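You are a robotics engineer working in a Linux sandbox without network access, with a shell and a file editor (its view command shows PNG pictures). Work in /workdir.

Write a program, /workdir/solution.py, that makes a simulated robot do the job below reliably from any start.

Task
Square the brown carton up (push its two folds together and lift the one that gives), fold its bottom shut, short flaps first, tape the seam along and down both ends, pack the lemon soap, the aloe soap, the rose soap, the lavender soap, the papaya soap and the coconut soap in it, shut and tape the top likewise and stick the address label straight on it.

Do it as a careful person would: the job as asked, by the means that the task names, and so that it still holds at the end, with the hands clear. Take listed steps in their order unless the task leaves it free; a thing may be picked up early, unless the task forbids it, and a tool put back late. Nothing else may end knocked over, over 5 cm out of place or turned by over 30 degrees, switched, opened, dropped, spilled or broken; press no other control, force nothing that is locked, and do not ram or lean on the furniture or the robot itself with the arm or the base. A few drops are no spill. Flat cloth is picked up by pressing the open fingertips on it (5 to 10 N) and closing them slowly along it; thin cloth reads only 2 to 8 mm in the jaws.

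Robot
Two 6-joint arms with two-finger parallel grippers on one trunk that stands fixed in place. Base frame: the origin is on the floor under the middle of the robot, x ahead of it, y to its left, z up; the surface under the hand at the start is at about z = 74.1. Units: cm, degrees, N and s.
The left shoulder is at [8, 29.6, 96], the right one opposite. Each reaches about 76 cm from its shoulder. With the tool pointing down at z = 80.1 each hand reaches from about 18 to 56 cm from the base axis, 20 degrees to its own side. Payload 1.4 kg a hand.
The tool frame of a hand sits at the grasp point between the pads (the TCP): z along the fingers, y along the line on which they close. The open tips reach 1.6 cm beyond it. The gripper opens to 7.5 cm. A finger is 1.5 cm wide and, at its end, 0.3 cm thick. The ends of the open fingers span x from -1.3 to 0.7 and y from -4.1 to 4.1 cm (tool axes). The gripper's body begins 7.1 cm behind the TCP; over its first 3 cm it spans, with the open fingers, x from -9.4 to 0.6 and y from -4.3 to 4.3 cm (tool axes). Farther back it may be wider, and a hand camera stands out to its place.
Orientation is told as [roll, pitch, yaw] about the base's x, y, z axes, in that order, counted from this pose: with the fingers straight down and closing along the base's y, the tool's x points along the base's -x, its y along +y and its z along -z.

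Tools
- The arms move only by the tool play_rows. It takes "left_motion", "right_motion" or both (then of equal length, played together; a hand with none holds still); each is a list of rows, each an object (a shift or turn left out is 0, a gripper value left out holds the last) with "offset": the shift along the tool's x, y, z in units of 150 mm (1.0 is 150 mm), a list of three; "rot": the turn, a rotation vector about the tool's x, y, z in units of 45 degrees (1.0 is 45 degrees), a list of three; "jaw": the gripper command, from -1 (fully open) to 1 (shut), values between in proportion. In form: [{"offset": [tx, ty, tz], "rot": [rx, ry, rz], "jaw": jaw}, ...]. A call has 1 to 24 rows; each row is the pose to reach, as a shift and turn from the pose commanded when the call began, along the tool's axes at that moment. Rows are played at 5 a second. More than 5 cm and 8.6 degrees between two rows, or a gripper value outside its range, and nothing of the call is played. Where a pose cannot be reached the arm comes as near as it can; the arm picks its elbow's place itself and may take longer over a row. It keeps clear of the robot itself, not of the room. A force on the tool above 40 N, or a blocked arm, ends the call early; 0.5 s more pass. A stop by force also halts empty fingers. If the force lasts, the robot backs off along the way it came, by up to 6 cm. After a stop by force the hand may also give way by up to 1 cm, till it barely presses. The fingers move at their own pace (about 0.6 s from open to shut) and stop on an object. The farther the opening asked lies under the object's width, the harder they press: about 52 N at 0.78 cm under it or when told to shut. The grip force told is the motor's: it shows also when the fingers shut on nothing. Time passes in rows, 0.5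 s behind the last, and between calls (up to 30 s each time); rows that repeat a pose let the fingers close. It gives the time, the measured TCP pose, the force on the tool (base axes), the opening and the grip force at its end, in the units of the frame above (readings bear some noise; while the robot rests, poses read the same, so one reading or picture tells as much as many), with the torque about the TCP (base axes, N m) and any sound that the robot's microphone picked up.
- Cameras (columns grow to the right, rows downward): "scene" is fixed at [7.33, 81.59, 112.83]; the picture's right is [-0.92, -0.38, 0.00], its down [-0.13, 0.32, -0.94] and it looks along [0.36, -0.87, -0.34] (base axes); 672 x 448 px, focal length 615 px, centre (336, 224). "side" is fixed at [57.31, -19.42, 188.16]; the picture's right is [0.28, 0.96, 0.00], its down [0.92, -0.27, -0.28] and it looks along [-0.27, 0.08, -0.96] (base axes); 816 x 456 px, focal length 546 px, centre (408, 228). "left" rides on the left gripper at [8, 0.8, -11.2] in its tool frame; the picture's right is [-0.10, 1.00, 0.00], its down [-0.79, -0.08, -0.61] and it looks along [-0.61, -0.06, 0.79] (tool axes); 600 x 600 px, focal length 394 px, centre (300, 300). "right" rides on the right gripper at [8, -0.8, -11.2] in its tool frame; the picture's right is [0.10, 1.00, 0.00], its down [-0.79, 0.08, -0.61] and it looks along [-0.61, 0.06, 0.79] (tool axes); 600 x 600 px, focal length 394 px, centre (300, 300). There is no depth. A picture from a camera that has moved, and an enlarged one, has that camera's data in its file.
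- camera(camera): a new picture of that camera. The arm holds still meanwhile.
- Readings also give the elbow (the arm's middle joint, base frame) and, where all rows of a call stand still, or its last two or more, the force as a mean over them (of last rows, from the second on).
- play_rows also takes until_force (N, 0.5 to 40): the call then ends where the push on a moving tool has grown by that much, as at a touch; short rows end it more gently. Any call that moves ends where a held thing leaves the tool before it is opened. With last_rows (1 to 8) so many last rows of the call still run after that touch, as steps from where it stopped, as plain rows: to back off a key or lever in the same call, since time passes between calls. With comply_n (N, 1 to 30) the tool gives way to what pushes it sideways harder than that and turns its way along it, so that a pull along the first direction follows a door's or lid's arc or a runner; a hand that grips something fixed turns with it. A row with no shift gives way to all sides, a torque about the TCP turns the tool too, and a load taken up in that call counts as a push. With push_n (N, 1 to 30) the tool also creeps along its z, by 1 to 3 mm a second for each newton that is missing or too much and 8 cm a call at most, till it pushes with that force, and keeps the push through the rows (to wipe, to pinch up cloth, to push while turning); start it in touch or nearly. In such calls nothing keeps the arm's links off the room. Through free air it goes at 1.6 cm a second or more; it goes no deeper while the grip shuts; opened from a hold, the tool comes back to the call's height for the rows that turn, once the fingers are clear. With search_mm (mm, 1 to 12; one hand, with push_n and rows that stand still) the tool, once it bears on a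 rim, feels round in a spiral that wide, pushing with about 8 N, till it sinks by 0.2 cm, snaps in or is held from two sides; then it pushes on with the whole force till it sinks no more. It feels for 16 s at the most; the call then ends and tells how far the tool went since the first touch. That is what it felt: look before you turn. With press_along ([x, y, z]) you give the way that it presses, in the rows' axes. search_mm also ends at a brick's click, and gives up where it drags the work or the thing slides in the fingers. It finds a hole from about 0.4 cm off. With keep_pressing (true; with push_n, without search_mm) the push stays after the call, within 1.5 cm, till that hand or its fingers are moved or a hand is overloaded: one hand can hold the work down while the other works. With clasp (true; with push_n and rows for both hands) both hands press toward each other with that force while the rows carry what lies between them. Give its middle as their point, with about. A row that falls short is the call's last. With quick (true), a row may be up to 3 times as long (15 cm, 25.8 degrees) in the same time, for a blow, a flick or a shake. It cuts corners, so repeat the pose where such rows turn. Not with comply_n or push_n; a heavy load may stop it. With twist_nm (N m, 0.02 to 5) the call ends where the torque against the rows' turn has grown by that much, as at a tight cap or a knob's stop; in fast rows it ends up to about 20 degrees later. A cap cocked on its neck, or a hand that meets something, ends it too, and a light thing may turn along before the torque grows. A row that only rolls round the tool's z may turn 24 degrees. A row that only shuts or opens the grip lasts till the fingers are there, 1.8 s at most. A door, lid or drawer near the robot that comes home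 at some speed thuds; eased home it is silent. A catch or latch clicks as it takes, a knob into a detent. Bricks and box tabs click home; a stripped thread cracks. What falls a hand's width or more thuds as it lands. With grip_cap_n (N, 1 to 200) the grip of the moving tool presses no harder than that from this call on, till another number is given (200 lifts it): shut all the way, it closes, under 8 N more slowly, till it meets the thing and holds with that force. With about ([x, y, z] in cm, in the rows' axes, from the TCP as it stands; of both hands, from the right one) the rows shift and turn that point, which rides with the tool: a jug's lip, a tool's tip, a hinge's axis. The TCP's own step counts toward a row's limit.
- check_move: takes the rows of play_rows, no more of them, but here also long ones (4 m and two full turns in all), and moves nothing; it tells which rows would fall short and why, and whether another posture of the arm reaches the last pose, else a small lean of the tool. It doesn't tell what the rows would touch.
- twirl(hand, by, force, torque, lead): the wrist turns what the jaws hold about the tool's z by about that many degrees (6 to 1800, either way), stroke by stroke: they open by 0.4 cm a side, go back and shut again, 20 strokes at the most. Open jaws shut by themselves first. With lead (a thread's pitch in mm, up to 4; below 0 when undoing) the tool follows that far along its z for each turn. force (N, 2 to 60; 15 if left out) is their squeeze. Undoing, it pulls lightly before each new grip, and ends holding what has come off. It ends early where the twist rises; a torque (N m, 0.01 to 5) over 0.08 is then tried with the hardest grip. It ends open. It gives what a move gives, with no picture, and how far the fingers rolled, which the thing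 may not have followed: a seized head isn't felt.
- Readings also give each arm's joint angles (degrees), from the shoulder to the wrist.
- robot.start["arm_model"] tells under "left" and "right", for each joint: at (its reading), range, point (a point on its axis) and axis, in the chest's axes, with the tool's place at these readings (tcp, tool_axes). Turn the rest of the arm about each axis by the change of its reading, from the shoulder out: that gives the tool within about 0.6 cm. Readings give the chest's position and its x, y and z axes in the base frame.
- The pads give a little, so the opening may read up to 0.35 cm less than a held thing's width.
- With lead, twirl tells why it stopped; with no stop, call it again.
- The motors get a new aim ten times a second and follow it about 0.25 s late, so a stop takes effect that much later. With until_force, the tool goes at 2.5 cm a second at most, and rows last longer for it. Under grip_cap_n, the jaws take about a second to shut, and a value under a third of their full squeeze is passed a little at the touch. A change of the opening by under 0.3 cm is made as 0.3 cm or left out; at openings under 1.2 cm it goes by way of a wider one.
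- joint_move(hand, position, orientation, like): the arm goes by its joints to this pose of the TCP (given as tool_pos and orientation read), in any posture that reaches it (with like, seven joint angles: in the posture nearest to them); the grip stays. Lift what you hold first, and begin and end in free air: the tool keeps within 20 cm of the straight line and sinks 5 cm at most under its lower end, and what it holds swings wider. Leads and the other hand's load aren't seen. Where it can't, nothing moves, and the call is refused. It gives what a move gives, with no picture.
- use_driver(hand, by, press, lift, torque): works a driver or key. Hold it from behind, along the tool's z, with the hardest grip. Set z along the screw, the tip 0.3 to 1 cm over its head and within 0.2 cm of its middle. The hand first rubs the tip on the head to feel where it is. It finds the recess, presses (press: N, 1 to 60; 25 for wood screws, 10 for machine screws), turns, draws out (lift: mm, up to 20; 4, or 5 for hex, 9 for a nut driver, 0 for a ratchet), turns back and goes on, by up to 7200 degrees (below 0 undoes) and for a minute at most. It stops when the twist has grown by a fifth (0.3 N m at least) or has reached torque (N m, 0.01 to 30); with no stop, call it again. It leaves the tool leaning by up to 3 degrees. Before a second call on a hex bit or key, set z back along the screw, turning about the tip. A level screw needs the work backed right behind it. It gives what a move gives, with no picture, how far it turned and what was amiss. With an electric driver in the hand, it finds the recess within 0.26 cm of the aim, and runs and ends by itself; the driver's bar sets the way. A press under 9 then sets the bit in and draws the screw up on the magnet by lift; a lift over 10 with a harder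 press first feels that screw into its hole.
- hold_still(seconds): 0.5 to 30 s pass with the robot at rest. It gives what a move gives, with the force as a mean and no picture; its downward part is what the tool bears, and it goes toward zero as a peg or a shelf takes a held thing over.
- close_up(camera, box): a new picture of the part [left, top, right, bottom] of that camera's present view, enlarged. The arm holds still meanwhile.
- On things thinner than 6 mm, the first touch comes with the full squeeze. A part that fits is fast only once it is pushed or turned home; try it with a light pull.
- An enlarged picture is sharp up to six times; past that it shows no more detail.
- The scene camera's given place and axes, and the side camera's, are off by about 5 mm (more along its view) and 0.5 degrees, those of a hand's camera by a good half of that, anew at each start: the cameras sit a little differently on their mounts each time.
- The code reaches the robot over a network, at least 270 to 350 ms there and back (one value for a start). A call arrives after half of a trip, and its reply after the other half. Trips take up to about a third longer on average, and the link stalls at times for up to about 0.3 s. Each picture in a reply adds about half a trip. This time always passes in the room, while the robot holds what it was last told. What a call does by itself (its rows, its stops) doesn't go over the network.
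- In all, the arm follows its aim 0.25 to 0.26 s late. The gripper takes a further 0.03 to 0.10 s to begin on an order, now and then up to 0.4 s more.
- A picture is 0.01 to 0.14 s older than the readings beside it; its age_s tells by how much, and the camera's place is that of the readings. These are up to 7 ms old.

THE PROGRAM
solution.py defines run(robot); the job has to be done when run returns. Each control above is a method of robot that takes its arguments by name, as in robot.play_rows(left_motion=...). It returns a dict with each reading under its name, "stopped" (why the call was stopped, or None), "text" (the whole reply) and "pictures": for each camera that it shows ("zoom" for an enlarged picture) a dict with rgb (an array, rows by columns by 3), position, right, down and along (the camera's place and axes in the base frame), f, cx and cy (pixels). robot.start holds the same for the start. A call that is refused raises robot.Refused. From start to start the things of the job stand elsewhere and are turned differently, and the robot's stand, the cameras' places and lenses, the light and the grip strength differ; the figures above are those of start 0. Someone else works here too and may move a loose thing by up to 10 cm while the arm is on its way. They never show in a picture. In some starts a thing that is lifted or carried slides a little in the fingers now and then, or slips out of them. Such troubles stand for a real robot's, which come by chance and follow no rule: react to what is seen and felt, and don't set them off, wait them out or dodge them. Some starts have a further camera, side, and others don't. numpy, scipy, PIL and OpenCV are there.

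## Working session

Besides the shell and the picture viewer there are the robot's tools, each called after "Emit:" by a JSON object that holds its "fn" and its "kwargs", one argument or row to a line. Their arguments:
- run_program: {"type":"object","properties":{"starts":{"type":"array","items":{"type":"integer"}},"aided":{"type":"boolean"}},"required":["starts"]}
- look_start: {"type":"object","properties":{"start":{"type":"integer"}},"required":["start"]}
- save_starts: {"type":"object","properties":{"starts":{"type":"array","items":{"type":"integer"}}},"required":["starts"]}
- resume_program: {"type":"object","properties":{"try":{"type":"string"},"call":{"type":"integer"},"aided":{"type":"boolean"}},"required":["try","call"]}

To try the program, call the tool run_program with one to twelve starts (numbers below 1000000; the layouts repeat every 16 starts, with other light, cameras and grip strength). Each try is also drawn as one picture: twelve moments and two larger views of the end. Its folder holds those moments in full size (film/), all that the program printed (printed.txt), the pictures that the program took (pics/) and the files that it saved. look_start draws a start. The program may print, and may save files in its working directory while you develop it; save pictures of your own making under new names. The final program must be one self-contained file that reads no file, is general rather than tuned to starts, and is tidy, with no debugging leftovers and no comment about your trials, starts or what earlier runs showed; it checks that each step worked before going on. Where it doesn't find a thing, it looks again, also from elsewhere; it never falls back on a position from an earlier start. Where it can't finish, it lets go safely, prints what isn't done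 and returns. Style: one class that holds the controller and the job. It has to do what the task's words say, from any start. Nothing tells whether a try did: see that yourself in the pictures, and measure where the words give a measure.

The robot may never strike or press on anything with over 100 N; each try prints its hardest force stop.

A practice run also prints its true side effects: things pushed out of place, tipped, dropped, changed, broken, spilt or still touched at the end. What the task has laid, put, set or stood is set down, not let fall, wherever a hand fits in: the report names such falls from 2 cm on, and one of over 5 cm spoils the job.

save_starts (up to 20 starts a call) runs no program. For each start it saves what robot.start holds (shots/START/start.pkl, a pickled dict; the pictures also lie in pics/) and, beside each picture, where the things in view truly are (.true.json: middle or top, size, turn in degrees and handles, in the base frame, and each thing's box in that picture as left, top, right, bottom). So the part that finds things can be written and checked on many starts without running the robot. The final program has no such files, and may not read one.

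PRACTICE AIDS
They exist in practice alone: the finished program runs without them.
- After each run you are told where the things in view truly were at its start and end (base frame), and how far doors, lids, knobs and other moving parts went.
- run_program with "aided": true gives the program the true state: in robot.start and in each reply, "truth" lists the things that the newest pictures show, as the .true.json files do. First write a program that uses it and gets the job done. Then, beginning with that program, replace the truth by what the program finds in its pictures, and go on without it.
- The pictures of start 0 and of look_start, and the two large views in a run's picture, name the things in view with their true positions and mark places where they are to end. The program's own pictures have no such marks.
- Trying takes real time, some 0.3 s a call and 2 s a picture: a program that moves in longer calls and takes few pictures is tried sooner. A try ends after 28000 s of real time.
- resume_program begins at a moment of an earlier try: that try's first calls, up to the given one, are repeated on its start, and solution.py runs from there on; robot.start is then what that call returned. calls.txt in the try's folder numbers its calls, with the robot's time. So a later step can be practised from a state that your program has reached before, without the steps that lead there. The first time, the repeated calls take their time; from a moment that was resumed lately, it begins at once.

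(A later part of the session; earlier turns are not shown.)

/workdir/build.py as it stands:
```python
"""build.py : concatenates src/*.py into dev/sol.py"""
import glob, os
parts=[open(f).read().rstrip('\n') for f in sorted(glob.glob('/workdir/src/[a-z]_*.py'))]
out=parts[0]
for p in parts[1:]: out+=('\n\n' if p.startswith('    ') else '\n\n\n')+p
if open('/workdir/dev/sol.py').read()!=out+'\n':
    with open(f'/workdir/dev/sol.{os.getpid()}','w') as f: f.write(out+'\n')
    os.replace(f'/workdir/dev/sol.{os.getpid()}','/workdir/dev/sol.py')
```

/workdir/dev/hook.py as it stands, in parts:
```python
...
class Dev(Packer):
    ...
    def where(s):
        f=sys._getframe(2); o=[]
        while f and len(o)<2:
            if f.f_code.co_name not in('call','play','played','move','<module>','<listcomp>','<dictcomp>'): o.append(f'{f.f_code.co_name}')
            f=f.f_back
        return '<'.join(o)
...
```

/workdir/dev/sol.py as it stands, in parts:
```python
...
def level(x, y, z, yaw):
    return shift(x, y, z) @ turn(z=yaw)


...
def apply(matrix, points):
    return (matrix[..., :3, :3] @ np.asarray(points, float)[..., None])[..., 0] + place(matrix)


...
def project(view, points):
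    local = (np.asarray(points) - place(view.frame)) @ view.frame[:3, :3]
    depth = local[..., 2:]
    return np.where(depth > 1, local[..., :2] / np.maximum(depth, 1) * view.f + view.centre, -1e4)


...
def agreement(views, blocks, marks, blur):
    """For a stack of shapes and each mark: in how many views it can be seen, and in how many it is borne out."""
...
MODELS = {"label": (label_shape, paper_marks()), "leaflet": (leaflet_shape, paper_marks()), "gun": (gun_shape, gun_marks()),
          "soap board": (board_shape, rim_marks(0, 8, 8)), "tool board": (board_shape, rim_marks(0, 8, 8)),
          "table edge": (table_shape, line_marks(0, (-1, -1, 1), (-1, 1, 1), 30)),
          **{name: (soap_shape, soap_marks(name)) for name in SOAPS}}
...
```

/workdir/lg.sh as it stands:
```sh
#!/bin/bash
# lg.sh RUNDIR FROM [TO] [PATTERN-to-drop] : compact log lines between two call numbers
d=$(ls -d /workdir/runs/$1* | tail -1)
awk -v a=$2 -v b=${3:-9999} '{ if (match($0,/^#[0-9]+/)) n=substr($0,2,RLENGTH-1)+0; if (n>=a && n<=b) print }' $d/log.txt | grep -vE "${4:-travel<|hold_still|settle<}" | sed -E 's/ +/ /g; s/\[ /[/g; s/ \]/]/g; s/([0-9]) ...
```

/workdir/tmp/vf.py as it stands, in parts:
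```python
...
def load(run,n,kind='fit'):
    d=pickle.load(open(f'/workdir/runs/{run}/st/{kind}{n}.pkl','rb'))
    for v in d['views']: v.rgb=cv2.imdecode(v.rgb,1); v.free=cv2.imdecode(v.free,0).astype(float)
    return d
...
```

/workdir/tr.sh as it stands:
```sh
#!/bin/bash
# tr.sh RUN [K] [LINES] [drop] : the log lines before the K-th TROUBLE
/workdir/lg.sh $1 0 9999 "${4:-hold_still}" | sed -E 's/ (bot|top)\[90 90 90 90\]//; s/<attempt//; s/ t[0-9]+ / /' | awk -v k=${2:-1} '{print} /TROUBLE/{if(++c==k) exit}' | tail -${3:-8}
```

Emit:
{"fn": "run_program", "kwargs": {
  "starts": [88,90,91,95,86,92,94,84,82,83],
  "aided": true
}}

```text
start 88: the program ran to its end; ended at 2344 s after 1041 calls; force stops 0; side effects: none; picture: runs/087_start88/film.png
truly, at the start (base frame, cm): brown carton middle [44.8, 3.8, 73.8], turned -92.0 degrees; lemon soap middle [54.9, 39.3, 76.1], turned -79.0 degrees; brown carton inside top [40.3, 3.9, 81.9], turned -92.0 degrees; aloe soap middle [56.7, 30.8, 76.1], turned -79.0 degrees; rose soap middle [64.6, 41.3, 76.1], turned -79.0 degrees; lavender soap middle [66.4, 32.8, 76.1], turned -79.0 degrees; papaya soap middle [74.3, 43.2, 76.1], turned -79.0 degrees; coconut soap middle [76.1, 34.7, 76.1], turned -79.0 degrees; address label middle [47.0, -47.2, 82.2], turned -92.0 degrees; brown carton back bottom flap middle [35.1, -11.9, 74.7], turned to 0.0 degrees (shut 90.0, open 0.0); brown carton front bottom flap middle [35.7, 4.1, 73.8], turned to 0.0 degrees (shut 90.0, open 0.0); brown carton left bottom flap middle [36.2, 7.1, 74.4], turned to 0.0 degrees (shut 90.0, open 0.0); brown carton right bottom flap middle [35.4, -14.9, 74.0], turned to -0.0 degrees (shut 90.0, open 0.0); brown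 carton back wall middle [44.2, -12.2, 74.7], turned to 178.0 degrees (shut 90.0, open 0.0); brown carton left wall middle [44.9, 6.8, 74.4], turned to 2.0 degrees (shut 90.0, open 0.0); brown carton right wall middle [44.1, -15.2, 74.0], turned to 2.0 degrees (shut 90.0, open 0.0)
truly, at the end (base frame, cm): brown carton middle [47.6, -2.7, 78.8], turned -46.0 degrees; lemon soap middle [48.5, -10.2, 75.7], turned -137.0 degrees; brown carton inside top [41.7, -8.4, 74.4], turned -46.0 degrees; aloe soap middle [43.4, -14.5, 75.7], turned -138.0 degrees; rose soap middle [42.3, -4.8, 75.6], turned -139.0 degrees; lavender soap middle [37.1, -9.1, 75.7], turned -138.0 degrees; papaya soap middle [46.0, -7.3, 78.5], turned -137.0 degrees; coconut soap middle [40.8, -12.2, 78.5], turned -136.0 degrees; address label middle [38.2, -10.8, 84.1], turned 45.0 degrees; brown carton back top flap middle [38.7, -11.3, 83.9], turned to 90.2 degrees (shut 90.0, open 0.0); brown carton back wall middle [35.8, -14.1, 78.8], turned to 90.0 degrees (shut 90.0, open 0.0); red tape gun middle [46.1, -33.2, 77.6], turned -1.0 degrees; brown carton right top flap middle [46.7, -13.5, 83.5], turned to 89.9 degrees (shut 90.0, open 0.0); packing tool board middle [45.8, -40.8, 74.1], turned -92.0 degrees; brown carton right wall middle [49.5, -16.5, 78.8], turned to 90.0 degrees (shut 90.0, open 0.0); brown carton left top flap middle [36.7, -3.3, 83.5], turned to 89.9 degrees (shut 90.0, open 0.0)
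truly, parts that move: brown carton back bottom flap turns from 90 (shut) to 0 (open) degrees: 0 at the start, -14 to 90.4 on the way, 90 at the end; brown carton front bottom flap turns from 90 (shut) to 0 (open) degrees: 0 at the start, 0 to 90.5 on the way, 90 at the end; brown carton left bottom flap turns from 90 (shut) to 0 (open) degrees: 0 at the start, -0.9 to 156.5 on the way, 89.7 at the end; brown carton right bottom flap turns from 90 (shut) to 0 (open) degrees: -0 at the start, -1.7 to 155.5 on the way, 89.7 at the end; brown carton back wall turns from 90 (shut) to 0 (open) degrees: 178 at the start, 45 to 178 on the way, 90 at the end; brown carton left wall turns from 90 (shut) to 0 (open) degrees: 2 at the start, 2 to 135 on the way, 90 at the end; brown carton right wall turns from 90 (shut) to 0 (open) degrees: 2 at the start, 2 to 135 on the way, 90 at the end; brown carton left top flap turns from 90 (shut) to 0 (open) degrees: 0 at the start, -0.6 to 140.7 on the way, 89.9 at the end

start 90: the program ran to its end; ended at 2229 s after 947 calls; force stops 0; side effects: none; picture: runs/087_start90/film.png
truly, at the start (base frame, cm): brown carton middle [40.1, 2.7, 75.4], turned -107.0 degrees; lemon soap middle [30.9, 36.9, 77.8], turned -105.0 degrees; brown carton inside top [35.8, 4.0, 83.5], turned -107.0 degrees; aloe soap middle [28.6, 28.0, 77.8], turned -105.0 degrees; rose soap middle [40.9, 34.3, 77.8], turned -105.0 degrees; lavender soap middle [38.6, 25.4, 77.8], turned -105.0 degrees; papaya soap middle [51.0, 31.7, 77.8], turned -105.0 degrees; coconut soap middle [48.6, 22.8, 77.8], turned -105.0 degrees; address label middle [39.8, -53.0, 83.8], turned -95.0 degrees; brown carton back bottom flap middle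 [26.5, -9.8, 76.3], turned to 0.0 degrees (shut 90.0, open 0.0); brown carton front bottom flap middle [31.3, 5.4, 75.4], turned to 0.0 degrees (shut 90.0, open 0.0); brown carton left bottom flap middle [32.6, 8.2, 76.0], turned to 0.0 degrees (shut 90.0, open 0.0); brown carton right bottom flap middle [26.0, -12.8, 75.6], turned to -0.0 degrees (shut 90.0, open 0.0); brown carton back wall middle [35.3, -12.6, 76.3], turned to 178.0 degrees (shut 90.0, open 0.0); brown carton left wall middle [41.0, 5.5, 76.0], turned to 2.0 degrees (shut 90.0, open 0.0); brown carton back top flap middle [44.0, -15.3, 76.3], turned to 0.0 degrees (shut 90.0, open 0.0)
truly, at the end (base frame, cm): brown carton middle [47.5, -2.4, 80.4], turned -46.0 degrees; lemon soap middle [48.1, -10.4, 77.4], turned -139.0 degrees; brown carton inside top [41.6, -8.1, 76.0], turned -46.0 degrees; rose soap middle [42.6, -4.5, 77.3], turned -136.0 degrees; lavender soap middle [37.6, -9.1, 77.4], turned -138.0 degrees; papaya soap middle [46.3, -8.1, 80.5], turned -138.0 degrees; coconut soap middle [41.7, -12.1, 80.5], turned -138.0 degrees; address label middle [38.6, -11.0, 85.7], turned 44.0 degrees; red tape gun middle [39.5, -39.4, 79.2], turned -6.0 degrees; soap board middle [39.2, 30.0, 75.7], turned -105.0 degrees; brown carton back top flap middle [38.7, -11.0, 85.5], turned to 90.2 degrees (shut 90.0, open 0.0); brown carton back wall middle [35.8, -13.9, 80.4], turned to 90.2 degrees (shut 90.0, open 0.0); brown carton right top flap middle [46.6, -13.3, 85.1], turned to 89.9 degrees (shut 90.0, open 0.0); packing tool board middle [38.9, -46.5, 75.7], turned -95.0 degrees; label feeder middle [42.4, -53.3, 80.0], turned -95.0 degrees; brown carton right wall middle [49.4, -16.2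, 80.4], turned to 89.8 degrees (shut 90.0, open 0.0)
truly, parts that move: brown carton back bottom flap turns from 90 (shut) to 0 (open) degrees: 0 at the start, -13.3 to 90.4 on the way, 90 at the end; brown carton front bottom flap turns from 90 (shut) to 0 (open) degrees: 0 at the start, -0.3 to 90.6 on the way, 90 at the end; brown carton left bottom flap turns from 90 (shut) to 0 (open) degrees: 0 at the start, 0 to 162.7 on the way, 89.7 at the end; brown carton right bottom flap turns from 90 (shut) to 0 (open) degrees: -0 at the start, -0.9 to 155.3 on the way, 89.7 at the end; brown carton back wall turns from 90 (shut) to 0 (open) degrees: 178 at the start, 45 to 178 on the way, 90.2 at the end; brown carton left wall turns from 90 (shut) to 0 (open) degrees: 2 at the start, 2 to 135 on the way, 89.8 at the end; brown carton back top flap turns from 90 (shut) to 0 (open) degrees: 0 at the start, -1.2 to 90.3 on the way, 90.2 at the end; brown carton left top flap turns from 90 (shut) to 0 (open) degrees: 0 at the start, -0.5 to 137.9 on the way, 89.9 at the end

start 91: the simulator could not run this start; take another

start 95: the program ran to its end; ended at 2298 s after 1005 calls; force stops 0; side effects: none; picture: runs/087_start95/film.png
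truly, at the start (base frame, cm): brown carton middle [44.2, 7.4, 75.4], turned -94.0 degrees; lemon soap middle [38.8, 31.3, 77.6], turned -26.0 degrees; brown carton inside top [39.7, 7.6, 83.5], turned -94.0 degrees; aloe soap middle [46.4, 27.6, 77.6], turned -26.0 degrees; rose soap middle [43.1, 40.0, 77.6], turned -26.0 degrees; lavender soap middle [50.7, 36.2, 77.6], turned -26.0 degrees; papaya soap middle [47.4, 48.6, 77.6], turned -26.0 degrees; coconut soap middle [55.0, 44.8, 77.6], turned -26.0 degrees; address label middle [50.4, -50.9, 83.8], turned -83.0 degrees; brown carton back bottom flap middle [34.1, -8.0, 76.3], turned to 0.0 degrees (shut 90.0, open 0.0); brown carton front bottom flap middle [35.0, 7.9, 75.4], turned to 0.0 degrees (shut 90.0, open 0.0); brown carton left bottom flap middle [35.6, 10.9, 76.0], turned to 0.0 degrees (shut 90.0, open 0.0); brown carton right bottom flap middle [34.3, -11.1, 75.6], turned to -0.0 degrees (shut 90.0, open 0.0); brown carton back wall middle [43.2, -8.6, 76.3], turned to 178.0 degrees (shut 90.0, open 0.0); brown carton left wall middle [44.4, 10.4, 76.0], turned to 2.0 degrees (shut 90.0, open 0.0); brown carton right wall middle [43.0, -11.6, 75.6], turned to 2.0 degrees (shut 90.0, open 0.0)
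truly, at the end (base frame, cm): brown carton middle [47.0, -2.2, 80.4], turned -46.0 degrees; lemon soap middle [47.5, -9.6, 77.3], turned -139.0 degrees; brown carton inside top [41.1, -7.9, 76.0], turned -46.0 degrees; aloe soap middle [42.9, -14.1, 77.3], turned -137.0 degrees; rose soap middle [41.3, -4.3, 77.2], turned -142.0 degrees; lavender soap middle [37.0, -8.5, 77.2], turned -140.0 degrees; papaya soap middle [45.5, -6.7, 80.1], turned -137.0 degrees; coconut soap middle [40.0, -11.7, 80.1], turned -141.0 degrees; address label middle [38.4, -10.8, 85.7], turned 43.0 degrees; brown carton back top flap middle [38.1, -10.8, 85.5], turned to 90.2 degrees (shut 90.0, open 0.0); brown carton back wall middle [35.2, -13.6, 80.4], turned to 90.0 degrees (shut 90.0, open 0.0); red tape gun middle [46.4, -37.4, 79.2], turned 7.0 degrees; brown carton right top flap middle [46.0, -13.0, 85.1], turned to 89.9 degrees (shut 90.0, open 0.0); soap board middle [46.7, 37.6, 75.7], turned -26.0 degrees; brown carton right wall middle [48.8, -16.0, 80.4], turned to 90.0 degrees (shut 90.0, open 0.0); packing tool board middle [48.1, -44.7, 75.7], turned -83.0 degrees
truly, parts that move: brown carton back bottom flap turns from 90 (shut) to 0 (open) degrees: 0 at the start, -9.8 to 90.4 on the way, 90 at the end; brown carton front bottom flap turns from 90 (shut) to 0 (open) degrees: 0 at the start, 0 to 90.4 on the way, 90 at the end; brown carton left bottom flap turns from 90 (shut) to 0 (open) degrees: 0 at the start, -1 to 154.3 on the way, 89.7 at the end; brown carton right bottom flap turns from 90 (shut) to 0 (open) degrees: -0 at the start, -1.4 to 150.5 on the way, 89.7 at the end; brown carton back wall turns from 90 (shut) to 0 (open) degrees: 178 at the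 start, 45 to 178 on the way, 90 at the end; brown carton left wall turns from 90 (shut) to 0 (open) degrees: 2 at the start, 2 to 135 on the way, 90 at the end; brown carton right wall turns from 90 (shut) to 0 (open) degrees: 2 at the start, 2 to 135 on the way, 90 at the end; brown carton left top flap turns from 90 (shut) to 0 (open) degrees: 0 at the start, -0.1 to 141.2 on the way, 89.9 at the end
pack: stopped in row 1 (left hand): the held thing left the tool; the commanded pose is now the measured one
tape: the tape has torn off

start 86: the simulator could not run this start; take another

start 92: the program ran to its end; ended at 2197 s after 963 calls; force stops 0; side effects: lavender soap was let fall 2 cm into its place; picture: runs/087_start92/film.png
truly, at the start (base frame, cm): brown carton middle [36.4, 8.6, 75.2], turned -91.0 degrees; lemon soap middle [29.6, 29.0, 77.5], turned -9.0 degrees; brown carton inside top [31.9, 8.7, 83.4], turned -91.0 degrees; aloe soap middle [39.1, 27.4, 77.5], turned -9.0 degrees; rose soap middle [31.4, 39.8, 77.5], turned -9.0 degrees; lavender soap middle [40.9, 38.3, 77.5], turned -9.0 degrees; papaya soap middle [33.2, 50.7, 77.5], turned -9.0 degrees; coconut soap middle [42.7, 49.1, 77.5], turned -9.0 degrees; address label middle [39.1, -42.4, 83.7], turned -91.0 degrees; brown carton front bottom flap middle [27.3, 8.8, 75.2], turned to 0.0 degrees (shut 90.0, open 0.0); brown carton left bottom flap middle [27.7, 11.8, 75.9], turned to 0.0 degrees (shut 90.0, open 0.0); brown carton back bottom flap middle [26.9, -7.2, 76.2], turned to 0.0 degrees (shut 90.0, open 0.0); brown carton left wall middle [36.5, 11.6, 75.9], turned to 2.0 degrees (shut 90.0, open 0.0); brown carton back wall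 middle [36.0, -7.4, 76.2], turned to 178.0 degrees (shut 90.0, open 0.0); soap board middle [36.0, 38.4, 75.6], turned -9.0 degrees; brown carton left top flap middle [45.2, 11.4, 75.9], turned to 0.0 degrees (shut 90.0, open 0.0)
truly, at the end (base frame, cm): brown carton middle [44.8, 1.1, 80.3], turned -46.0 degrees; lemon soap middle [45.5, -6.4, 77.2], turned -140.0 degrees; aloe soap middle [40.9, -10.3, 77.2], turned 43.0 degrees; rose soap middle [39.4, -1.2, 77.1], turned -136.0 degrees; papaya soap middle [43.2, -4.1, 80.1], turned -137.0 degrees; coconut soap middle [38.6, -7.9, 80.1], turned -141.0 degrees; address label middle [36.6, -7.5, 85.6], turned 44.0 degrees; red tape gun middle [38.0, -28.4, 79.1], turned -1.0 degrees; soap board middle [36.0, 38.4, 75.6], turned -9.0 degrees; label feeder middle [41.7, -42.5, 79.9], turned -91.0 degrees; packing tool board middle [37.8, -36.0, 75.6], turned -91.0 degrees; brown carton back top flap middle [36.0, -7.5, 85.4], turned to 90.2 degrees (shut 90.0, open 0.0); brown carton back wall middle [33.1, -10.4, 80.3], turned to 90.0 degrees (shut 90.0, open 0.0); brown carton right top flap middle [43.9, -9.7, 85.0], turned to 89.9 degrees (shut 90.0, open 0.0); brown carton right wall middle [46.8, -12.6, 80.3], turned to 90.0 degrees (shut 90.0, open 0.0); brown carton left wall middle [31.1, 3.3, 80.3], turned to 90.0 degrees (shut 90.0, open 0.0)
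truly, parts that move: brown carton front bottom flap turns from 90 (shut) to 0 (open) degrees: 0 at the start, -1 to 90.4 on the way, 90 at the end; brown carton left bottom flap turns from 90 (shut) to 0 (open) degrees: 0 at the start, 0 to 155.5 on the way, 89.7 at the end; brown carton back bottom flap turns from 90 (shut) to 0 (open) degrees: 0 at the start, -17.8 to 90.3 on the way, 90 at the end; brown carton left wall turns from 90 (shut) to 0 (open) degrees: 2 at the start, 2 to 135 on the way, 90 at the end; brown carton back wall turns from 90 (shut) to 0 (open) degrees: 178 at the start, 45 to 178 on the way, 90 at the end; brown carton left top flap turns from 90 (shut) to 0 (open) degrees: 0 at the start, -0.9 to 140.2 on the way, 89.9 at the end; brown carton back top flap turns from 90 (shut) to 0 (open) degrees: 0 at the start, -0.6 to 90.3 on the way, 90.2 at the end; brown carton front top flap turns from 90 (shut) to 0 (open) degrees: 0 at the start, -0.7 to 90.3 on the way, 90.2 at the end

start 94: the program ran to its end; ended at 2220 s after 947 calls; force stops 0; side effects: none; picture: runs/087_start94/film.png
truly, at the start (base frame, cm): brown carton middle [44.8, 6.3, 75.2], turned -96.0 degrees; lemon soap middle [48.6, 46.8, 77.7], turned -123.0 degrees; brown carton inside top [40.3, 6.7, 83.4], turned -96.0 degrees; aloe soap middle [43.2, 38.7, 77.7], turned -123.0 degrees; rose soap middle [57.1, 41.2, 77.7], turned -123.0 degrees; lavender soap middle [51.8, 33.1, 77.7], turned -123.0 degrees; papaya soap middle [65.6, 35.5, 77.7], turned -123.0 degrees; coconut soap middle [60.3, 27.5, 77.7], turned -123.0 degrees; address label middle [42.0, -45.6, 83.7], turned -95.0 degrees; brown carton back bottom flap middle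 [34.0, -8.7, 76.2], turned to 0.0 degrees (shut 90.0, open 0.0); brown carton right bottom flap middle [34.1, -11.7, 75.5], turned to -0.0 degrees (shut 90.0, open 0.0); brown carton front bottom flap middle [35.7, 7.2, 75.2], turned to 0.0 degrees (shut 90.0, open 0.0); brown carton left bottom flap middle [36.4, 10.2, 75.9], turned to 0.0 degrees (shut 90.0, open 0.0); brown carton back wall middle [43.1, -9.6, 76.2], turned to 178.0 degrees (shut 90.0, open 0.0); brown carton left wall middle [45.1, 9.3, 75.9], turned to 2.0 degrees (shut 90.0, open 0.0); soap board middle [53.9, 37.4, 75.6], turned -123.0 degrees
truly, at the end (base frame, cm): brown carton middle [47.1, -1.2, 80.3], turned -44.0 degrees; lemon soap middle [48.2, -8.7, 77.3], turned -136.0 degrees; brown carton inside top [41.4, -7.0, 75.8], turned -44.0 degrees; aloe soap middle [42.8, -13.4, 77.3], turned -135.0 degrees; rose soap middle [41.9, -3.2, 77.2], turned -135.0 degrees; lavender soap middle [36.5, -7.1, 77.3], turned -136.0 degrees; papaya soap middle [45.2, -5.5, 80.3], turned -136.0 degrees; coconut soap middle [39.7, -10.5, 80.3], turned -136.0 degrees; address label middle [38.5, -10.0, 85.6], turned 46.0 degrees; red tape gun middle [41.8, -31.6, 79.1], turned -5.0 degrees; brown carton back top flap middle [38.5, -10.0, 85.4], turned to 90.2 degrees (shut 90.0, open 0.0); packing tool board middle [41.0, -39.1, 75.6], turned -95.0 degrees; brown carton back wall middle [35.7, -12.9, 80.3], turned to 90.3 degrees (shut 90.0, open 0.0); label feeder middle [44.6, -45.8, 79.9], turned -95.0 degrees; brown carton right top flap middle [46.5, -12.0, 85.0], turned to 89.9 degrees (shut 90.0, open 0.0); brown carton right wall middle [49.4, -14.9, 80.3], turned to 89.7 degrees (shut 90.0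, open 0.0)
truly, parts that move: brown carton back bottom flap turns from 90 (shut) to 0 (open) degrees: 0 at the start, -11.3 to 90.4 on the way, 90 at the end; brown carton right bottom flap turns from 90 (shut) to 0 (open) degrees: -0 at the start, -1.4 to 151.8 on the way, 89.7 at the end; brown carton front bottom flap turns from 90 (shut) to 0 (open) degrees: 0 at the start, 0 to 90.5 on the way, 90 at the end; brown carton left bottom flap turns from 90 (shut) to 0 (open) degrees: 0 at the start, 0 to 156.7 on the way, 89.7 at the end; brown carton back wall turns from 90 (shut) to 0 (open) degrees: 178 at the start, 45 to 178 on the way, 90.3 at the end; brown carton left wall turns from 90 (shut) to 0 (open) degrees: 2 at the start, 2 to 135 on the way, 89.7 at the end; brown carton back top flap turns from 90 (shut) to 0 (open) degrees: 0 at the start, -2.2 to 90.3 on the way, 90.2 at the end; brown carton left top flap turns from 90 (shut) to 0 (open) degrees: 0 at the start, -0.1 to 138.9 on the way, 89.9 at the end

start 84: the program ran to its end; ended at 2405 s after 1006 calls; force stops 0; side effects: none; picture: runs/087_start84/film.png
truly, at the start (base frame, cm): brown carton middle [26.9, 0.6, 75.4], turned -80.0 degrees; lemon soap middle [45.7, 28.5, 77.9], turned 75.0 degrees; brown carton inside top [22.5, -0.2, 83.6], turned -80.0 degrees; aloe soap middle [48.0, 37.5, 77.9], turned 75.0 degrees; rose soap middle [35.2, 31.2, 77.9], turned 75.0 degrees; lavender soap middle [37.6, 40.3, 77.9], turned 75.0 degrees; papaya soap middle [24.8, 34.0, 77.9], turned 75.0 degrees; coconut soap middle [27.2, 43.0, 77.9], turned 75.0 degrees; address label middle [41.1, -50.8, 83.8], turned -84.0 degrees; brown carton left wall middle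 [26.4, 3.5, 76.1], turned to 2.0 degrees (shut 90.0, open 0.0); brown carton left top flap middle [35.0, 5.0, 76.1], turned to 0.0 degrees (shut 90.0, open 0.0); soap board middle [37.0, 35.6, 75.8], turned 75.0 degrees; brown carton left bottom flap middle [17.8, 2.1, 76.1], turned to 0.0 degrees (shut 90.0, open 0.0); brown carton front top flap middle [35.9, 2.1, 75.4], turned to 0.0 degrees (shut 90.0, open 0.0); brown carton front bottom flap middle [17.9, -1.0, 75.4], turned to 0.0 degrees (shut 90.0, open 0.0); brown carton back wall middle [29.6, -15.2, 76.3], turned to 178.0 degrees (shut 90.0, open 0.0)
truly, at the end (base frame, cm): brown carton middle [45.3, -3.3, 80.4], turned -47.0 degrees; lemon soap middle [45.9, -11.3, 77.5], turned 41.0 degrees; brown carton inside top [39.3, -8.8, 76.0], turned -47.0 degrees; aloe soap middle [41.2, -15.2, 77.5], turned 40.0 degrees; rose soap middle [41.0, -5.9, 77.3], turned 41.0 degrees; lavender soap middle [35.6, -9.2, 77.4], turned 42.0 degrees; papaya soap middle [43.7, -8.8, 80.6], turned 39.0 degrees; coconut soap middle [39.3, -12.8, 80.6], turned 41.0 degrees; address label middle [36.2, -11.7, 85.8], turned 43.0 degrees; red tape gun middle [38.0, -37.5, 79.2], turned 5.0 degrees; soap board middle [37.0, 35.6, 75.8], turned 75.0 degrees; brown carton back top flap middle [36.3, -11.7, 85.5], turned to 90.2 degrees (shut 90.0, open 0.0); brown carton back wall middle [33.3, -14.4, 80.4], turned to 90.3 degrees (shut 90.0, open 0.0); brown carton right top flap middle [44.1, -14.1, 85.1], turned to 89.9 degrees (shut 90.0, open 0.0); packing tool board middle [38.9, -44.6, 75.8], turned -84.0 degrees; brown carton right wall middle [46.9, -17.1, 80.4], turned to 89.7 degrees (shut 90.0, open 0.0)
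truly, parts that move: brown carton left wall turns from 90 (shut) to 0 (open) degrees: 2 at the start, 2 to 135 on the way, 89.7 at the end; brown carton left top flap turns from 90 (shut) to 0 (open) degrees: 0 at the start, -1.7 to 137.6 on the way, 89.9 at the end; brown carton left bottom flap turns from 90 (shut) to 0 (open) degrees: 0 at the start, -0.6 to 156 on the way, 89.7 at the end; brown carton front top flap turns from 90 (shut) to 0 (open) degrees: 0 at the start, -1.1 to 90.1 on the way, 90.1 at the end; brown carton front bottom flap turns from 90 (shut) to 0 (open) degrees: 0 at the start, -0.1 to 90.4 on the way, 90 at the end; brown carton back wall turns from 90 (shut) to 0 (open) degrees: 178 at the start, 45 to 178 on the way, 90.3 at the end; brown carton back top flap turns from 90 (shut) to 0 (open) degrees: 0 at the start, -1.5 to 90.3 on the way, 90.2 at the end; brown carton back bottom flap turns from 90 (shut) to 0 (open) degrees: 0 at the start, -16.7 to 90.3 on the way, 90 at the end
pack: stopped in row 4 (left hand): the held thing left the tool; the commanded pose is now the measured one
pack: stopped in row 8 (left hand): the held thing left the tool; the commanded pose is now the measured one

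start 82: the program ran to its end; ended at 1655 s after 683 calls; force stops 0; side effects: none; picture: runs/087_start82/film.png
truly, at the start (base frame, cm): brown carton middle [36.7, 3.7, 75.1], turned -76.0 degrees; lemon soap middle [55.4, 43.3, 77.6], turned 154.0 degrees; brown carton inside top [32.4, 2.5, 83.3], turned -76.0 degrees; aloe soap middle [47.7, 47.1, 77.6], turned 154.0 degrees; rose soap middle [51.0, 34.2, 77.6], turned 154.0 degrees; lavender soap middle [43.3, 38.0, 77.6], turned 154.0 degrees; papaya soap middle [46.5, 25.2, 77.6], turned 154.0 degrees; coconut soap middle [38.8, 28.9, 77.6], turned 154.0 degrees; address label middle [41.7, -47.0, 83.6], turned -92.0 degrees; brown carton left bottom flap middle [27.5, 4.4, 75.8], turned to 0.0 degrees (shut 90.0, open 0.0); brown carton front bottom flap middle [27.9, 1.4, 75.1], turned to 0.0 degrees (shut 90.0, open 0.0); brown carton left wall middle [36.0, 6.6, 75.8], turned to 2.0 degrees (shut 90.0, open 0.0); brown carton back bottom flap middle [31.8, -14.1, 76.1], turned to 0.0 degrees (shut 90.0, open 0.0); soap board middle [47.4, 36.7, 75.5], turned 154.0 degrees; brown carton back wall middle [40.7, -11.8, 76.1], turned to 178.0 degrees (shut 90.0, open 0.0); brown carton left top flap middle [44.5, 8.7, 75.8], turned to 0.0 degrees (shut 90.0, open 0.0)
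truly, at the end (base frame, cm): brown carton middle [40.3, 6.0, 80.2], turned -46.0 degrees; lemon soap middle [53.8, 43.2, 78.5], turned -157.0 degrees; brown carton inside top [34.4, 0.3, 75.7], turned -46.0 degrees; aloe soap middle [47.7, 47.1, 77.6], turned 154.0 degrees; rose soap middle [51.0, 34.2, 77.6], turned 154.0 degrees; lavender soap middle [43.3, 38.0, 77.6], turned 154.0 degrees; papaya soap middle [46.5, 25.2, 77.6], turned 154.0 degrees; coconut soap middle [38.8, 28.9, 77.6], turned 154.0 degrees; address label middle [41.7, -47.0, 83.6], turned -92.0 degrees; red tape gun middle [26.3, -43.1, 78.9], turned 59.0 degrees; brown carton left top flap middle [26.8, 8.3, 88.9], turned to -0.6 degrees (shut 90.0, open 0.0); brown carton back top flap middle [28.9, -5.6, 89.3], turned to 1.2 degrees (shut 90.0, open 0.0); packing tool board middle [40.4, -40.5, 75.5], turned -92.0 degrees; brown carton right top flap middle [42.3, -7.9, 88.9], turned to 0.7 degrees (shut 90.0, open 0.0); label feeder middle [44.3, -47.0, 79.8], turned -92.0 degrees; brown carton front top flap middle [40.3, 6.0, 89.3], turned to 0.2 degrees (shut 90.0, open 0.0)
truly, parts that move: brown carton left bottom flap turns from 90 (shut) to 0 (open) degrees: 0 at the start, -0.4 to 157 on the way, 92.5 at the end; brown carton front bottom flap turns from 90 (shut) to 0 (open) degrees: 0 at the start, -0.3 to 90.4 on the way, 90.2 at the end; brown carton left wall turns from 90 (shut) to 0 (open) degrees: 2 at the start, 2 to 135 on the way, 88.3 at the end; brown carton back bottom flap turns from 90 (shut) to 0 (open) degrees: 0 at the start, -13 to 90.3 on the way, 90.2 at the end; brown carton back wall turns from 90 (shut) to 0 (open) degrees: 178 at the start, 45 to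 178 on the way, 91.7 at the end; brown carton left top flap turns from 90 (shut) to 0 (open) degrees: 0 at the start, -0.6 to 0 on the way, -0.6 at the end; brown carton front top flap turns from 90 (shut) to 0 (open) degrees: 0 at the start, 0 to 1.4 on the way, 0.2 at the end; brown carton back top flap turns from 90 (shut) to 0 (open) degrees: 0 at the start, 0 to 3.2 on the way, 1.2 at the end
pack: the fingers missed the lemon
pack: the fingers missed the lemon
pack: the fingers missed the lemon
pack: the fingers missed the lemon
pack: the fingers missed the lemon
pack: the fingers missed the lemon
pack: the fingers missed the lemon
pack: the fingers missed the lemon
Stopped: pack keeps failing. Not done: the lemon soap, the aloe soap, the rose soap, the lavender soap, the papaya soap, the coconut soap, the top, the label.

start 83: the program ran to its end; ended at 2761 s after 1130 calls; force stops 0; side effects: none; picture: runs/087_start83/film.png
truly, at the start (base frame, cm): lemon soap middle [63.7, 38.4, 77.2], turned 95.0 degrees; brown carton inside top [38.8, 11.2, 83.0], turned -99.0 degrees; aloe soap middle [62.9, 47.3, 77.2], turned 95.0 degrees; rose soap middle [53.7, 37.4, 77.2], turned 95.0 degrees; lavender soap middle [52.9, 46.4, 77.2], turned 95.0 degrees; papaya soap middle [43.7, 36.5, 77.2], turned 95.0 degrees; coconut soap middle [42.9, 45.5, 77.2], turned 95.0 degrees; address label middle [51.0, -40.3, 83.2], turned -88.0 degrees; brown carton back bottom flap middle [31.8, -3.9, 75.7], turned to 0.0 degrees (shut 90.0, open 0.0); brown carton right bottom flap middle [31.8, -7.0, 75.1], turned to -0.0 degrees (shut 90.0, open 0.0); brown carton back wall middle [40.9, -5.3, 75.7], turned to 178.0 degrees (shut 90.0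, open 0.0); brown carton front bottom flap middle [34.2, 11.9, 74.8], turned to 0.0 degrees (shut 90.0, open 0.0); brown carton left bottom flap middle [35.1, 14.8, 75.5], turned to 0.0 degrees (shut 90.0, open 0.0); brown carton right wall middle [40.4, -8.3, 75.1], turned to 2.0 degrees (shut 90.0, open 0.0); brown carton left wall middle [43.7, 13.5, 75.5], turned to 2.0 degrees (shut 90.0, open 0.0); brown carton back top flap middle [49.9, -6.7, 75.7], turned to 0.0 degrees (shut 90.0, open 0.0)
truly, at the end (base frame, cm): brown carton middle [48.1, 3.3, 79.8], turned -42.0 degrees; lemon soap middle [49.3, -4.2, 76.9], turned 47.0 degrees; aloe soap middle [44.9, -8.8, 76.9], turned 47.0 degrees; rose soap middle [43.1, 0.6, 76.8], turned 45.0 degrees; lavender soap middle [38.3, -3.7, 76.9], turned 46.0 degrees; papaya soap middle [47.2, -1.6, 80.1], turned 44.0 degrees; coconut soap middle [42.3, -5.8, 80.1], turned 47.0 degrees; address label middle [51.0, -40.3, 83.2], turned -88.0 degrees; red tape gun middle [40.6, -36.3, 78.6], turned 59.0 degrees; packing tool board middle [49.2, -33.9, 75.2], turned -88.0 degrees; brown carton back wall middle [37.2, -8.9, 79.8], turned to 90.3 degrees (shut 90.0, open 0.0); brown carton back top flap middle [39.9, -5.9, 84.9], turned to 90.2 degrees (shut 90.0, open 0.0); label feeder middle [53.6, -40.2, 79.5], turned -88.0 degrees; brown carton right top flap middle [47.9, -7.5, 84.5], turned to 90.0 degrees (shut 90.0, open 0.0); brown carton left wall middle [34.3, 4.7, 79.8], turned to 89.7 degrees (shut 90.0, open 0.0); brown carton left top flap middle [37.3, 2.0, 84.5], turned to 90.0 degrees (shut 90.0, open 0.0)
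truly, parts that move: brown carton back bottom flap turns from 90 (shut) to 0 (open) degrees: 0 at the start, -13.6 to 90.4 on the way, 90 at the end; brown carton right bottom flap turns from 90 (shut) to 0 (open) degrees: -0 at the start, -2.2 to 154 on the way, 89.7 at the end; brown carton back wall turns from 90 (shut) to 0 (open) degrees: 178 at the start, 45 to 178 on the way, 90.3 at the end; brown carton front bottom flap turns from 90 (shut) to 0 (open) degrees: 0 at the start, -0.2 to 90.5 on the way, 90 at the end; brown carton left bottom flap turns from 90 (shut) to 0 (open) degrees: 0 at the start, -0.8 to 158.5 on the way, 89.7 at the end; brown carton right wall turns from 90 (shut) to 0 (open) degrees: 2 at the start, 2 to 135 on the way, 89.7 at the end; brown carton left wall turns from 90 (shut) to 0 (open) degrees: 2 at the start, 2 to 135 on the way, 89.7 at the end; brown carton back top flap turns from 90 (shut) to 0 (open) degrees: 0 at the start, -1.7 to 90.3 on the way, 90.2 at the end
shift_gun: the gun has moved
pack: stopped in row 3 (left hand): the held thing left the tool; the commanded pose is now the measured one
tape: the tape has torn off
shift_gun: the gun has moved
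shift_gun: the gun has moved
shift_gun: the gun has moved
shift_gun: the gun has moved
shift_gun: the gun has moved
shift_gun: the gun has moved
shift_gun: the gun has moved
shift_gun: the gun has moved
Stopped: shift_gun keeps failing. Not done: the label.
```

```bash
cd /workdir; CUT=190 ./tr.sh 087_start82 1 14; echo; CUT=190 ./tr.sh 087_start82 2 22 "hold_still|travel<|settle<"
```

```text
#477 FIT q0.79 C[34.8 0.4 80.4] u134 sh89 top[0 -1 -1 -1] err[0.1 0 0.2] 0.8 sh1 f[-1 0 -2 -2]
#477 STEP pack lemon
#478 travel<pack |R [29.1 -32 101.1] e[-0.1 0 -0.3] F[-1 0 -1] w0.0 
carry lemon [-1.4 16.2 0 -0.5 2.9 -6.8] 3.4
#479 travel<pick_up |L [53.3 41.4 86.8] e[-0.3 -0.1 0.3] F[-2 0 -1] w6.7 
#480 SEEK lemon [55.6 43.7 79 64.7 4.7] q1.00 err[0 0.2 -0.1] 0.7
#481 steer<pick_up |L [54.4 41.8 82.4] e[-0.3 0 0.4] F[-2 0 0] w6.7 
#482 settle<steer |L [54.6 41.9 81.9] e[-0.3 0 0.4] F[0 0 -1] w6.7 
#483 steer<pick_up |L [55.1 42 81] e[0.3 0.2 1.1] F[0 -1 2] w6.7 
#484 settle<steer |L [55.1 42 81] e[0.7 0.4 1.9] F[2 0 7] w6.7 
#485 settle<steer |L [55.1 42 80.9] e[1.2 0.5 2.5] F[0 0 8] w6.7 
#486 pick_up<take_soap |L [55.1 42 80.8] e[1.2 0.6 4.3] F[0 -1 16] w6.7 
#487 grip<pick_up |L [55.3 41.5 78] e[1.4 0.1 1.5] F[0 0 7] w0.0 
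#487 TROUBLE the fingers missed the lemon

#477 FIT q0.79 C[34.8 0.4 80.4] u134 sh89 top[0 -1 -1 -1] err[0.1 0 0.2] 0.8 sh1 f[-1 0 -2 -2]
#477 STEP pack lemon
carry lemon [-1.4 16.2 0 -0.5 2.9 -6.8] 3.4
#480 SEEK lemon [55.6 43.7 79 64.7 4.7] q1.00 err[0 0.2 -0.1] 0.7
#481 steer<pick_up |L [54.4 41.8 82.4] e[-0.3 0 0.4] F[-2 0 0] w6.7 
#483 steer<pick_up |L [55.1 42 81] e[0.3 0.2 1.1] F[0 -1 2] w6.7 
#486 pick_up<take_soap |L [55.1 42 80.8] e[1.2 0.6 4.3] F[0 -1 16] w6.7 
#487 grip<pick_up |L [55.3 41.5 78] e[1.4 0.1 1.5] F[0 0 7] w0.0 
#487 TROUBLE the fingers missed the lemon
#487 STEP recover
#488 withdraw<free_hand |R [28.1 -32 106.5] e[0.1 0 -0.4] F[-1 0 0] w0.0 
#489 withdraw<free_hand |L [54.1 40.4 84.6] e[-0.4 0.2 -1.1] F[0 1 0] w0.0 
#496 SEEK lemon [53.5 43.9 80.7 55 4.7] q0.75 err[-0.8 0.7 0.6] -67.0
#503 FIT q0.78 C[34.8 0.4 80.4] u135 sh89 top[0 -1 -2 -1] err[0.1 0 0.2] 0.8 sh1 f[-1 0 -3 -1]
#503 STEP pack lemon
carry lemon [-1.9 13.8 0.8 -0.9 1.9 -7.3] 3.4
#506 SEEK lemon [53.7 43.9 80.6 58.9 4.7] q0.73 err[-0.6 0.6 0.6] -63.1
#507 steer<pick_up |L [52.5 41.7 84.4] e[0.1 0.1 0.9] F[0 0 0] w6.7 
#509 steer<pick_up |L [52.5 41.7 82] e[0.3 0.1 0.8] F[1 0 0] w6.7 
#510 pick_up<take_soap |L [52.5 41.6 80.6] e[0.3 0.1 0.9] F[0 0 1] w6.7 
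#511 grip<pick_up |L [52.7 41.6 80.5] e[0.5 0 0.7] F[0 0 1] w2.9 
#511 TROUBLE the fingers missed the lemon
```

```bash
cd /workdir && CUT=190 ./tr.sh 087_start83 4 16 "hold_still|settle<|look_at"; ls -d runs/087*
```

```text
#925 tape |R [27.8 11.7 112.6] e[0.4 0.2 -0.9] F[0 0 -5] w2.2 
#927 travel<carry_to |R [37.3 -42.7 89.1] e[-0.3 0.5 -0.3] F[-2 1 -4] w2.2 
#928 set_down<carry_to |R [37.5 -42.8 80.4] e[-0.1 0.4 0] F[1 0 -4] w2.2 
#930 set_down<carry_to |R [37.7 -43.2 78.1] e[0.1 0.4 0.4] F[0 0 -2] w2.2 
#931 set_down<carry_to |R [37.6 -43.2 78] e[0 0 0] F[0 -1 2] w2.2 
#932 grip<set_down |R [37.3 -43 77.7] e[-0.3 0.2 -0.2] F[0 0 0] w5.5 
#933 set_down<carry_to |R [37 -42.8 84.1] e[-0.6 0.4 -1.3] F[0 0 0] w5.5 
#934 SEEK gun [36.5 -44.7 78.4 59.3] q0.96 err[0 -0.3 -0.2] 0.3
#940 FIT q0.80 C[41.8 -2.2 80.1] u137 sh87 top[92 93 91 101] err[-0.1 0.2 0.4] 0.7 sh-3 f[2 3 1 11]
#946 FIT q0.78 C[41.8 -2.4 80.1] u136 sh87 top[90 90 90 90] err[-0.1 0 0.4] 1.7 sh-3
#946 STEP shift_gun
#948 travel<pick_up |R [37.3 -42.3 85.2] e[-0.3 0.6 -0.5] F[-1 0 0] w5.5 
#949 SEEK gun [36.7 -44.9 78.4 59.2] q0.59 err[0.2 -0.5 -0.2] 0.2
#951 travel<seek |R [27.3 -47 99.8] e[-0.2 -0.2 -0.6] F[0 0 1] w5.5 
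#952 SEEK gun [36.8 -44.8 78.4 59.2] q0.77 err[0.2 -0.4 -0.2] 0.2
#952 TROUBLE the gun has moved
runs/087_start82
runs/087_start83
runs/087_start84
runs/087_start86
runs/087_start88
runs/087_start90
runs/087_start91
runs/087_start92
runs/087_start94
runs/087_start95
```

```bash
cd /workdir && ls tmp/*.py | tr '\n' ' '; cat tmp/vf.py; cat > tmp/vs.py <<'E'
"""vs.py RUN:N[:view] ... overlay of stored seeks"""
import sys; sys.path.insert(0,'/workdir/dev')
from hook import *
def unpack(vs): return [SimpleNamespace(**{**v.__dict__,'rgb':cv2.imdecode(v.rgb,1),'free':(lambda f:np.where(f>=255,999,f))(cv2.imdecode(v.free,0).astype('f'))}) for v in vs]
if __name__=='__main__':
  out=[]
  for a in sys.argv[1:]:
    run,n,*k=a.split(':'); d=pickle.load(open(f'/workdir/runs/{run}/st/seek{n}.pkl','rb')); v=unpack(d['views'])[int(k[0]) if k else -1]
    shape,marks=MODELS[d['name']]; B=shape(level(*d['values'][:4]),*d['values'][4:]); seen,borne=agreement([v],B,marks,.3)
    im=(v.rgb[:,:,::-1]*np.where(v.free>5,1,.5)[...,None]).astype(np.uint8).copy()
    for m,s_,b in zip(marks,seen,borne):
        p=project(v,apply(B[m[0]][0],m[1]*B[m[0]][1]))
        if s_>0: cv2.circle(im,tuple(p.astype(int).tolist()),3,(0,255,0) if b/s_>.5 else (255,0,255),-1)
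    out.append(cv2.resize(im[:480],(500,400)))
  cv2.imwrite('/workdir/tmp/m.png',np.vstack([np.hstack(out[i:i+2]) for i in range(0,len(out),2)]))
E
python3 tmp/vs.py 087_start82:480 087_start82:506 087_start83:949 087_start83:934
```

```text
tmp/b1.py tmp/b2.py tmp/cl.py tmp/cl2.py tmp/col.py tmp/e1.py tmp/g1.py tmp/g2.py tmp/gap.py tmp/hold.py tmp/k.py tmp/k2.py tmp/k3.py tmp/k4.py tmp/k5.py tmp/k6.py tmp/k7.py tmp/k8.py tmp/k8b.py tmp/l.py tmp/lab.py tmp/lb.py tmp/lf.py tmp/ov.py tmp/pi.py tmp/pick_views.py tmp/plan.py tmp/pr.py tmp/pr2.py tmp/pr3.py tmp/pr4.py tmp/pr5.py tmp/q.py tmp/rf.py tmp/s.py tmp/s1.py tmp/scan.py tmp/st.py tmp/t2.py tmp/t3.py tmp/t_adj.py tmp/t_fit.py tmp/vf.py """vf.py RUN N : overlay of a stored carton fit"""
import sys; sys.path.insert(0,'/workdir/dev')
from vs import *
def load(run,n,kind='fit'):
    d=pickle.load(open(f'/workdir/runs/{run}/st/{kind}{n}.pkl','rb'))
    for v in d['views']: v.rgb=cv2.imdecode(v.rgb,1); v.free=cv2.imdecode(v.free,0).astype(float)
    return d
def overlay(v,blocks,marks):
    im=np.where((v.free>100)[...,None],v.rgb,v.rgb//2).copy()
    seen,borne=agreement([v],blocks,marks,0.3)
    for (i,spot,kind,w),a,b in zip(marks,seen,borne):
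        if a>0.2:
            p=project(v,apply(blocks[i][0],spot*blocks[i][1])); g=b/a
            cv2.circle(im,tuple(map(int,p)),3,(int(255*(1-g)),int(255*g),255*(kind in COLOURS)),-1)
    W=np.array([m[3] for m in marks]); print(v.camera,round(seen@W,1),round(borne@W/max(seen@W,1e-6),2),end='; ')
    return im
if __name__=='__main__':
    d=load(sys.argv[1],sys.argv[2]); st=d['true'] or d['after']; st=(d['after'][0],*st[1:])
    sheet([overlay(v,list(carton_blocks(*st).values()),carton_marks(st[2])) for v in d['views']],4,420)
```

View /workdir/tmp/m.png

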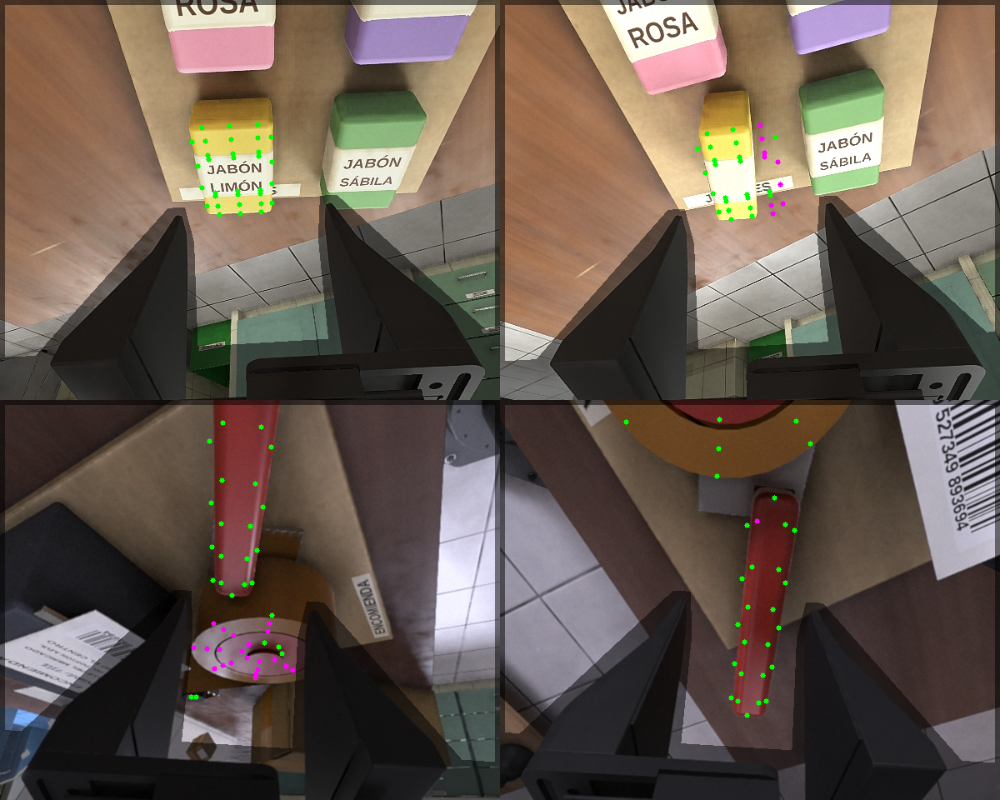

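```bash
cd /workdir && for r in 087_start95 087_start83; do grep -B22 "TROUBLE the tape has torn" $r/log.txt runs/$r/log.txt 2>/dev/null | cut -d- -f2- | grep -E "GUN|roll<|settle<round" | sed -E 's/ +/ /g; s/\[ /[/g; s/ \]/]/g; s/\|L .* w[0-9.]+ (.*)$/\1/' | cut -c1-175 | tail -9; echo; done; grep -h "roll<lay_tape" runs/087*/log.txt | sed -E 's/.* w[0-9.]+ //; s/rip/r/g; s/, //g' | tr '\n' '|' | cut -c1-900
```

```text
#823 GUN [-12.2 -1. 102. 3. 2.] roller [-12.6 -2.7 -0.4] believed [-12.1 -0.6 -0.4] slope 101 axis [3. -6.9] carton moved [0.1 -0.2 -0.3] 0
#824 t1900 roll<round_edge |R [53. -19.3 108.] e[0.4 -0.2 -0.5] F[2 0 -5] w2.2 
#825 GUN [-12.1 1. 96. 1. 2.] roller [-10.8 -2.8 1.7] believed [-11.1 -0.5 1.6] slope 98 axis [3.8 -6.8] carton moved [0.1 -0.2 -0.3] 0
#826 GUN [-12.1 1. 96. 1. 2.] roller [-10.8 -2.8 1.7] believed [-11.1 -0.5 1.6] slope 98 axis [3.8 -6.8] carton moved [0.1 -0.2 -0.3] 0
#827 t1904 roll<round_edge |R [50.2 -16.4 108.] e[0.4 -0.2 -0.3] F[1 0 -4] w2.2 
#828 GUN [-10.3 1.3 90. 1. 0.5] roller [-8.8 -2. 1.1] believed [-9.1 -0.2 1.1] slope 92 axis [-1.2 -6.] carton moved [0.1 -0.2 -0.3] 0
#829 GUN [-10.3 1.3 90. 1. 0.5] roller [-8.8 -2. 1.1] believed [-9.1 -0.2 1.1] slope 92 axis [-1.2 -6.] carton moved [0.1 -0.2 -0.3] 0
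#831 t1913 roll<lay_tape |R [40.2 -6.2 107.3] e[2. 0.3 5.9] F[1 0 4] w2.2 ; snap, rip
#832 GUN [-4.6 1.2 65. 0.5 -6.] roller [-4.6 -1.8 1.] believed [-4.5 0.2 0.7] slope 65 axis [-0.6 -4.9] carton moved [0.1 -0.2 -0.3] 0

#838 GUN [-12.2 -1. 102. 3. 2.] roller [-12.6 -2.9 -1.1] believed [-12.1 -0.8 -0.7] slope 101 axis [6.8 -6.8] carton moved [0.2 -0.3 -0.4] 2
#839 t1988 roll<round_edge |R [54.7 -13.6 107.6] e[0.6 -0.2 -0.7] F[1 0 -5] w2.2 
#840 GUN [-12.1 1. 96. 1. 2.] roller [-11. -2.5 1.3] believed [-11.2 -0.9 1.6] slope 97 axis [1.4 -7.] carton moved [0.2 -0.3 -0.4] 2
#841 GUN [-12.1 1. 96. 1. 2.] roller [-11. -2.5 1.3] believed [-11.2 -0.9 1.6] slope 97 axis [1.4 -7.] carton moved [0.2 -0.3 -0.4] 2
#842 t1992 roll<round_edge |R [51.9 -11. 107.9] e[0.7 -0.3 -0.] F[1 -1 -2] w2.2 
#843 GUN [-10.3 1.3 90. 1. 0.5] roller [-9.1 -2.2 1.] believed [-9.3 -0.6 1.4] slope 92 axis [0.5 -6.] carton moved [0.2 -0.3 -0.4] 2
#844 GUN [-10.3 1.3 90. 1. 0.5] roller [-9.1 -2.2 1.] believed [-9.3 -0.6 1.4] slope 92 axis [0.5 -6.] carton moved [0.2 -0.3 -0.4] 2
#846 t2002 roll<lay_tape |R [41.5 -1.2 107.2] e[2.3 0.4 6.3] F[0 0 2] w2.2 
#847 GUN [-4.6 1.2 65. 0.5 -6.] roller [-5.5 -2.3 1.] believed [-5.1 -0.3 1.1] slope 64 axis [1.3 -5.8] carton moved [0.2 -0.3 -0.4] 2

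 ; rr; r| ; rrr; r| ; rr; r| ; rrr; rr| | ; rrr; r| ; rrr; r| ; rr; r| ; rrr; rr| ; rrr| ; rrr; r| ; rr; r| ; rrr; rr| ; rr; r| ; rrr; r| ; rr; r| ; rrr; r| ; rrr| ; rrr; r| ; rr; r| ; rrr; rr| ; rrr; r| ; rrr; r| ; rr; r| ; rrr; rr| ; rrr| ; rrr; r| ; rr; r| ; rrr; r| ; snapr| ; rr; r| ; rrr; r|
```

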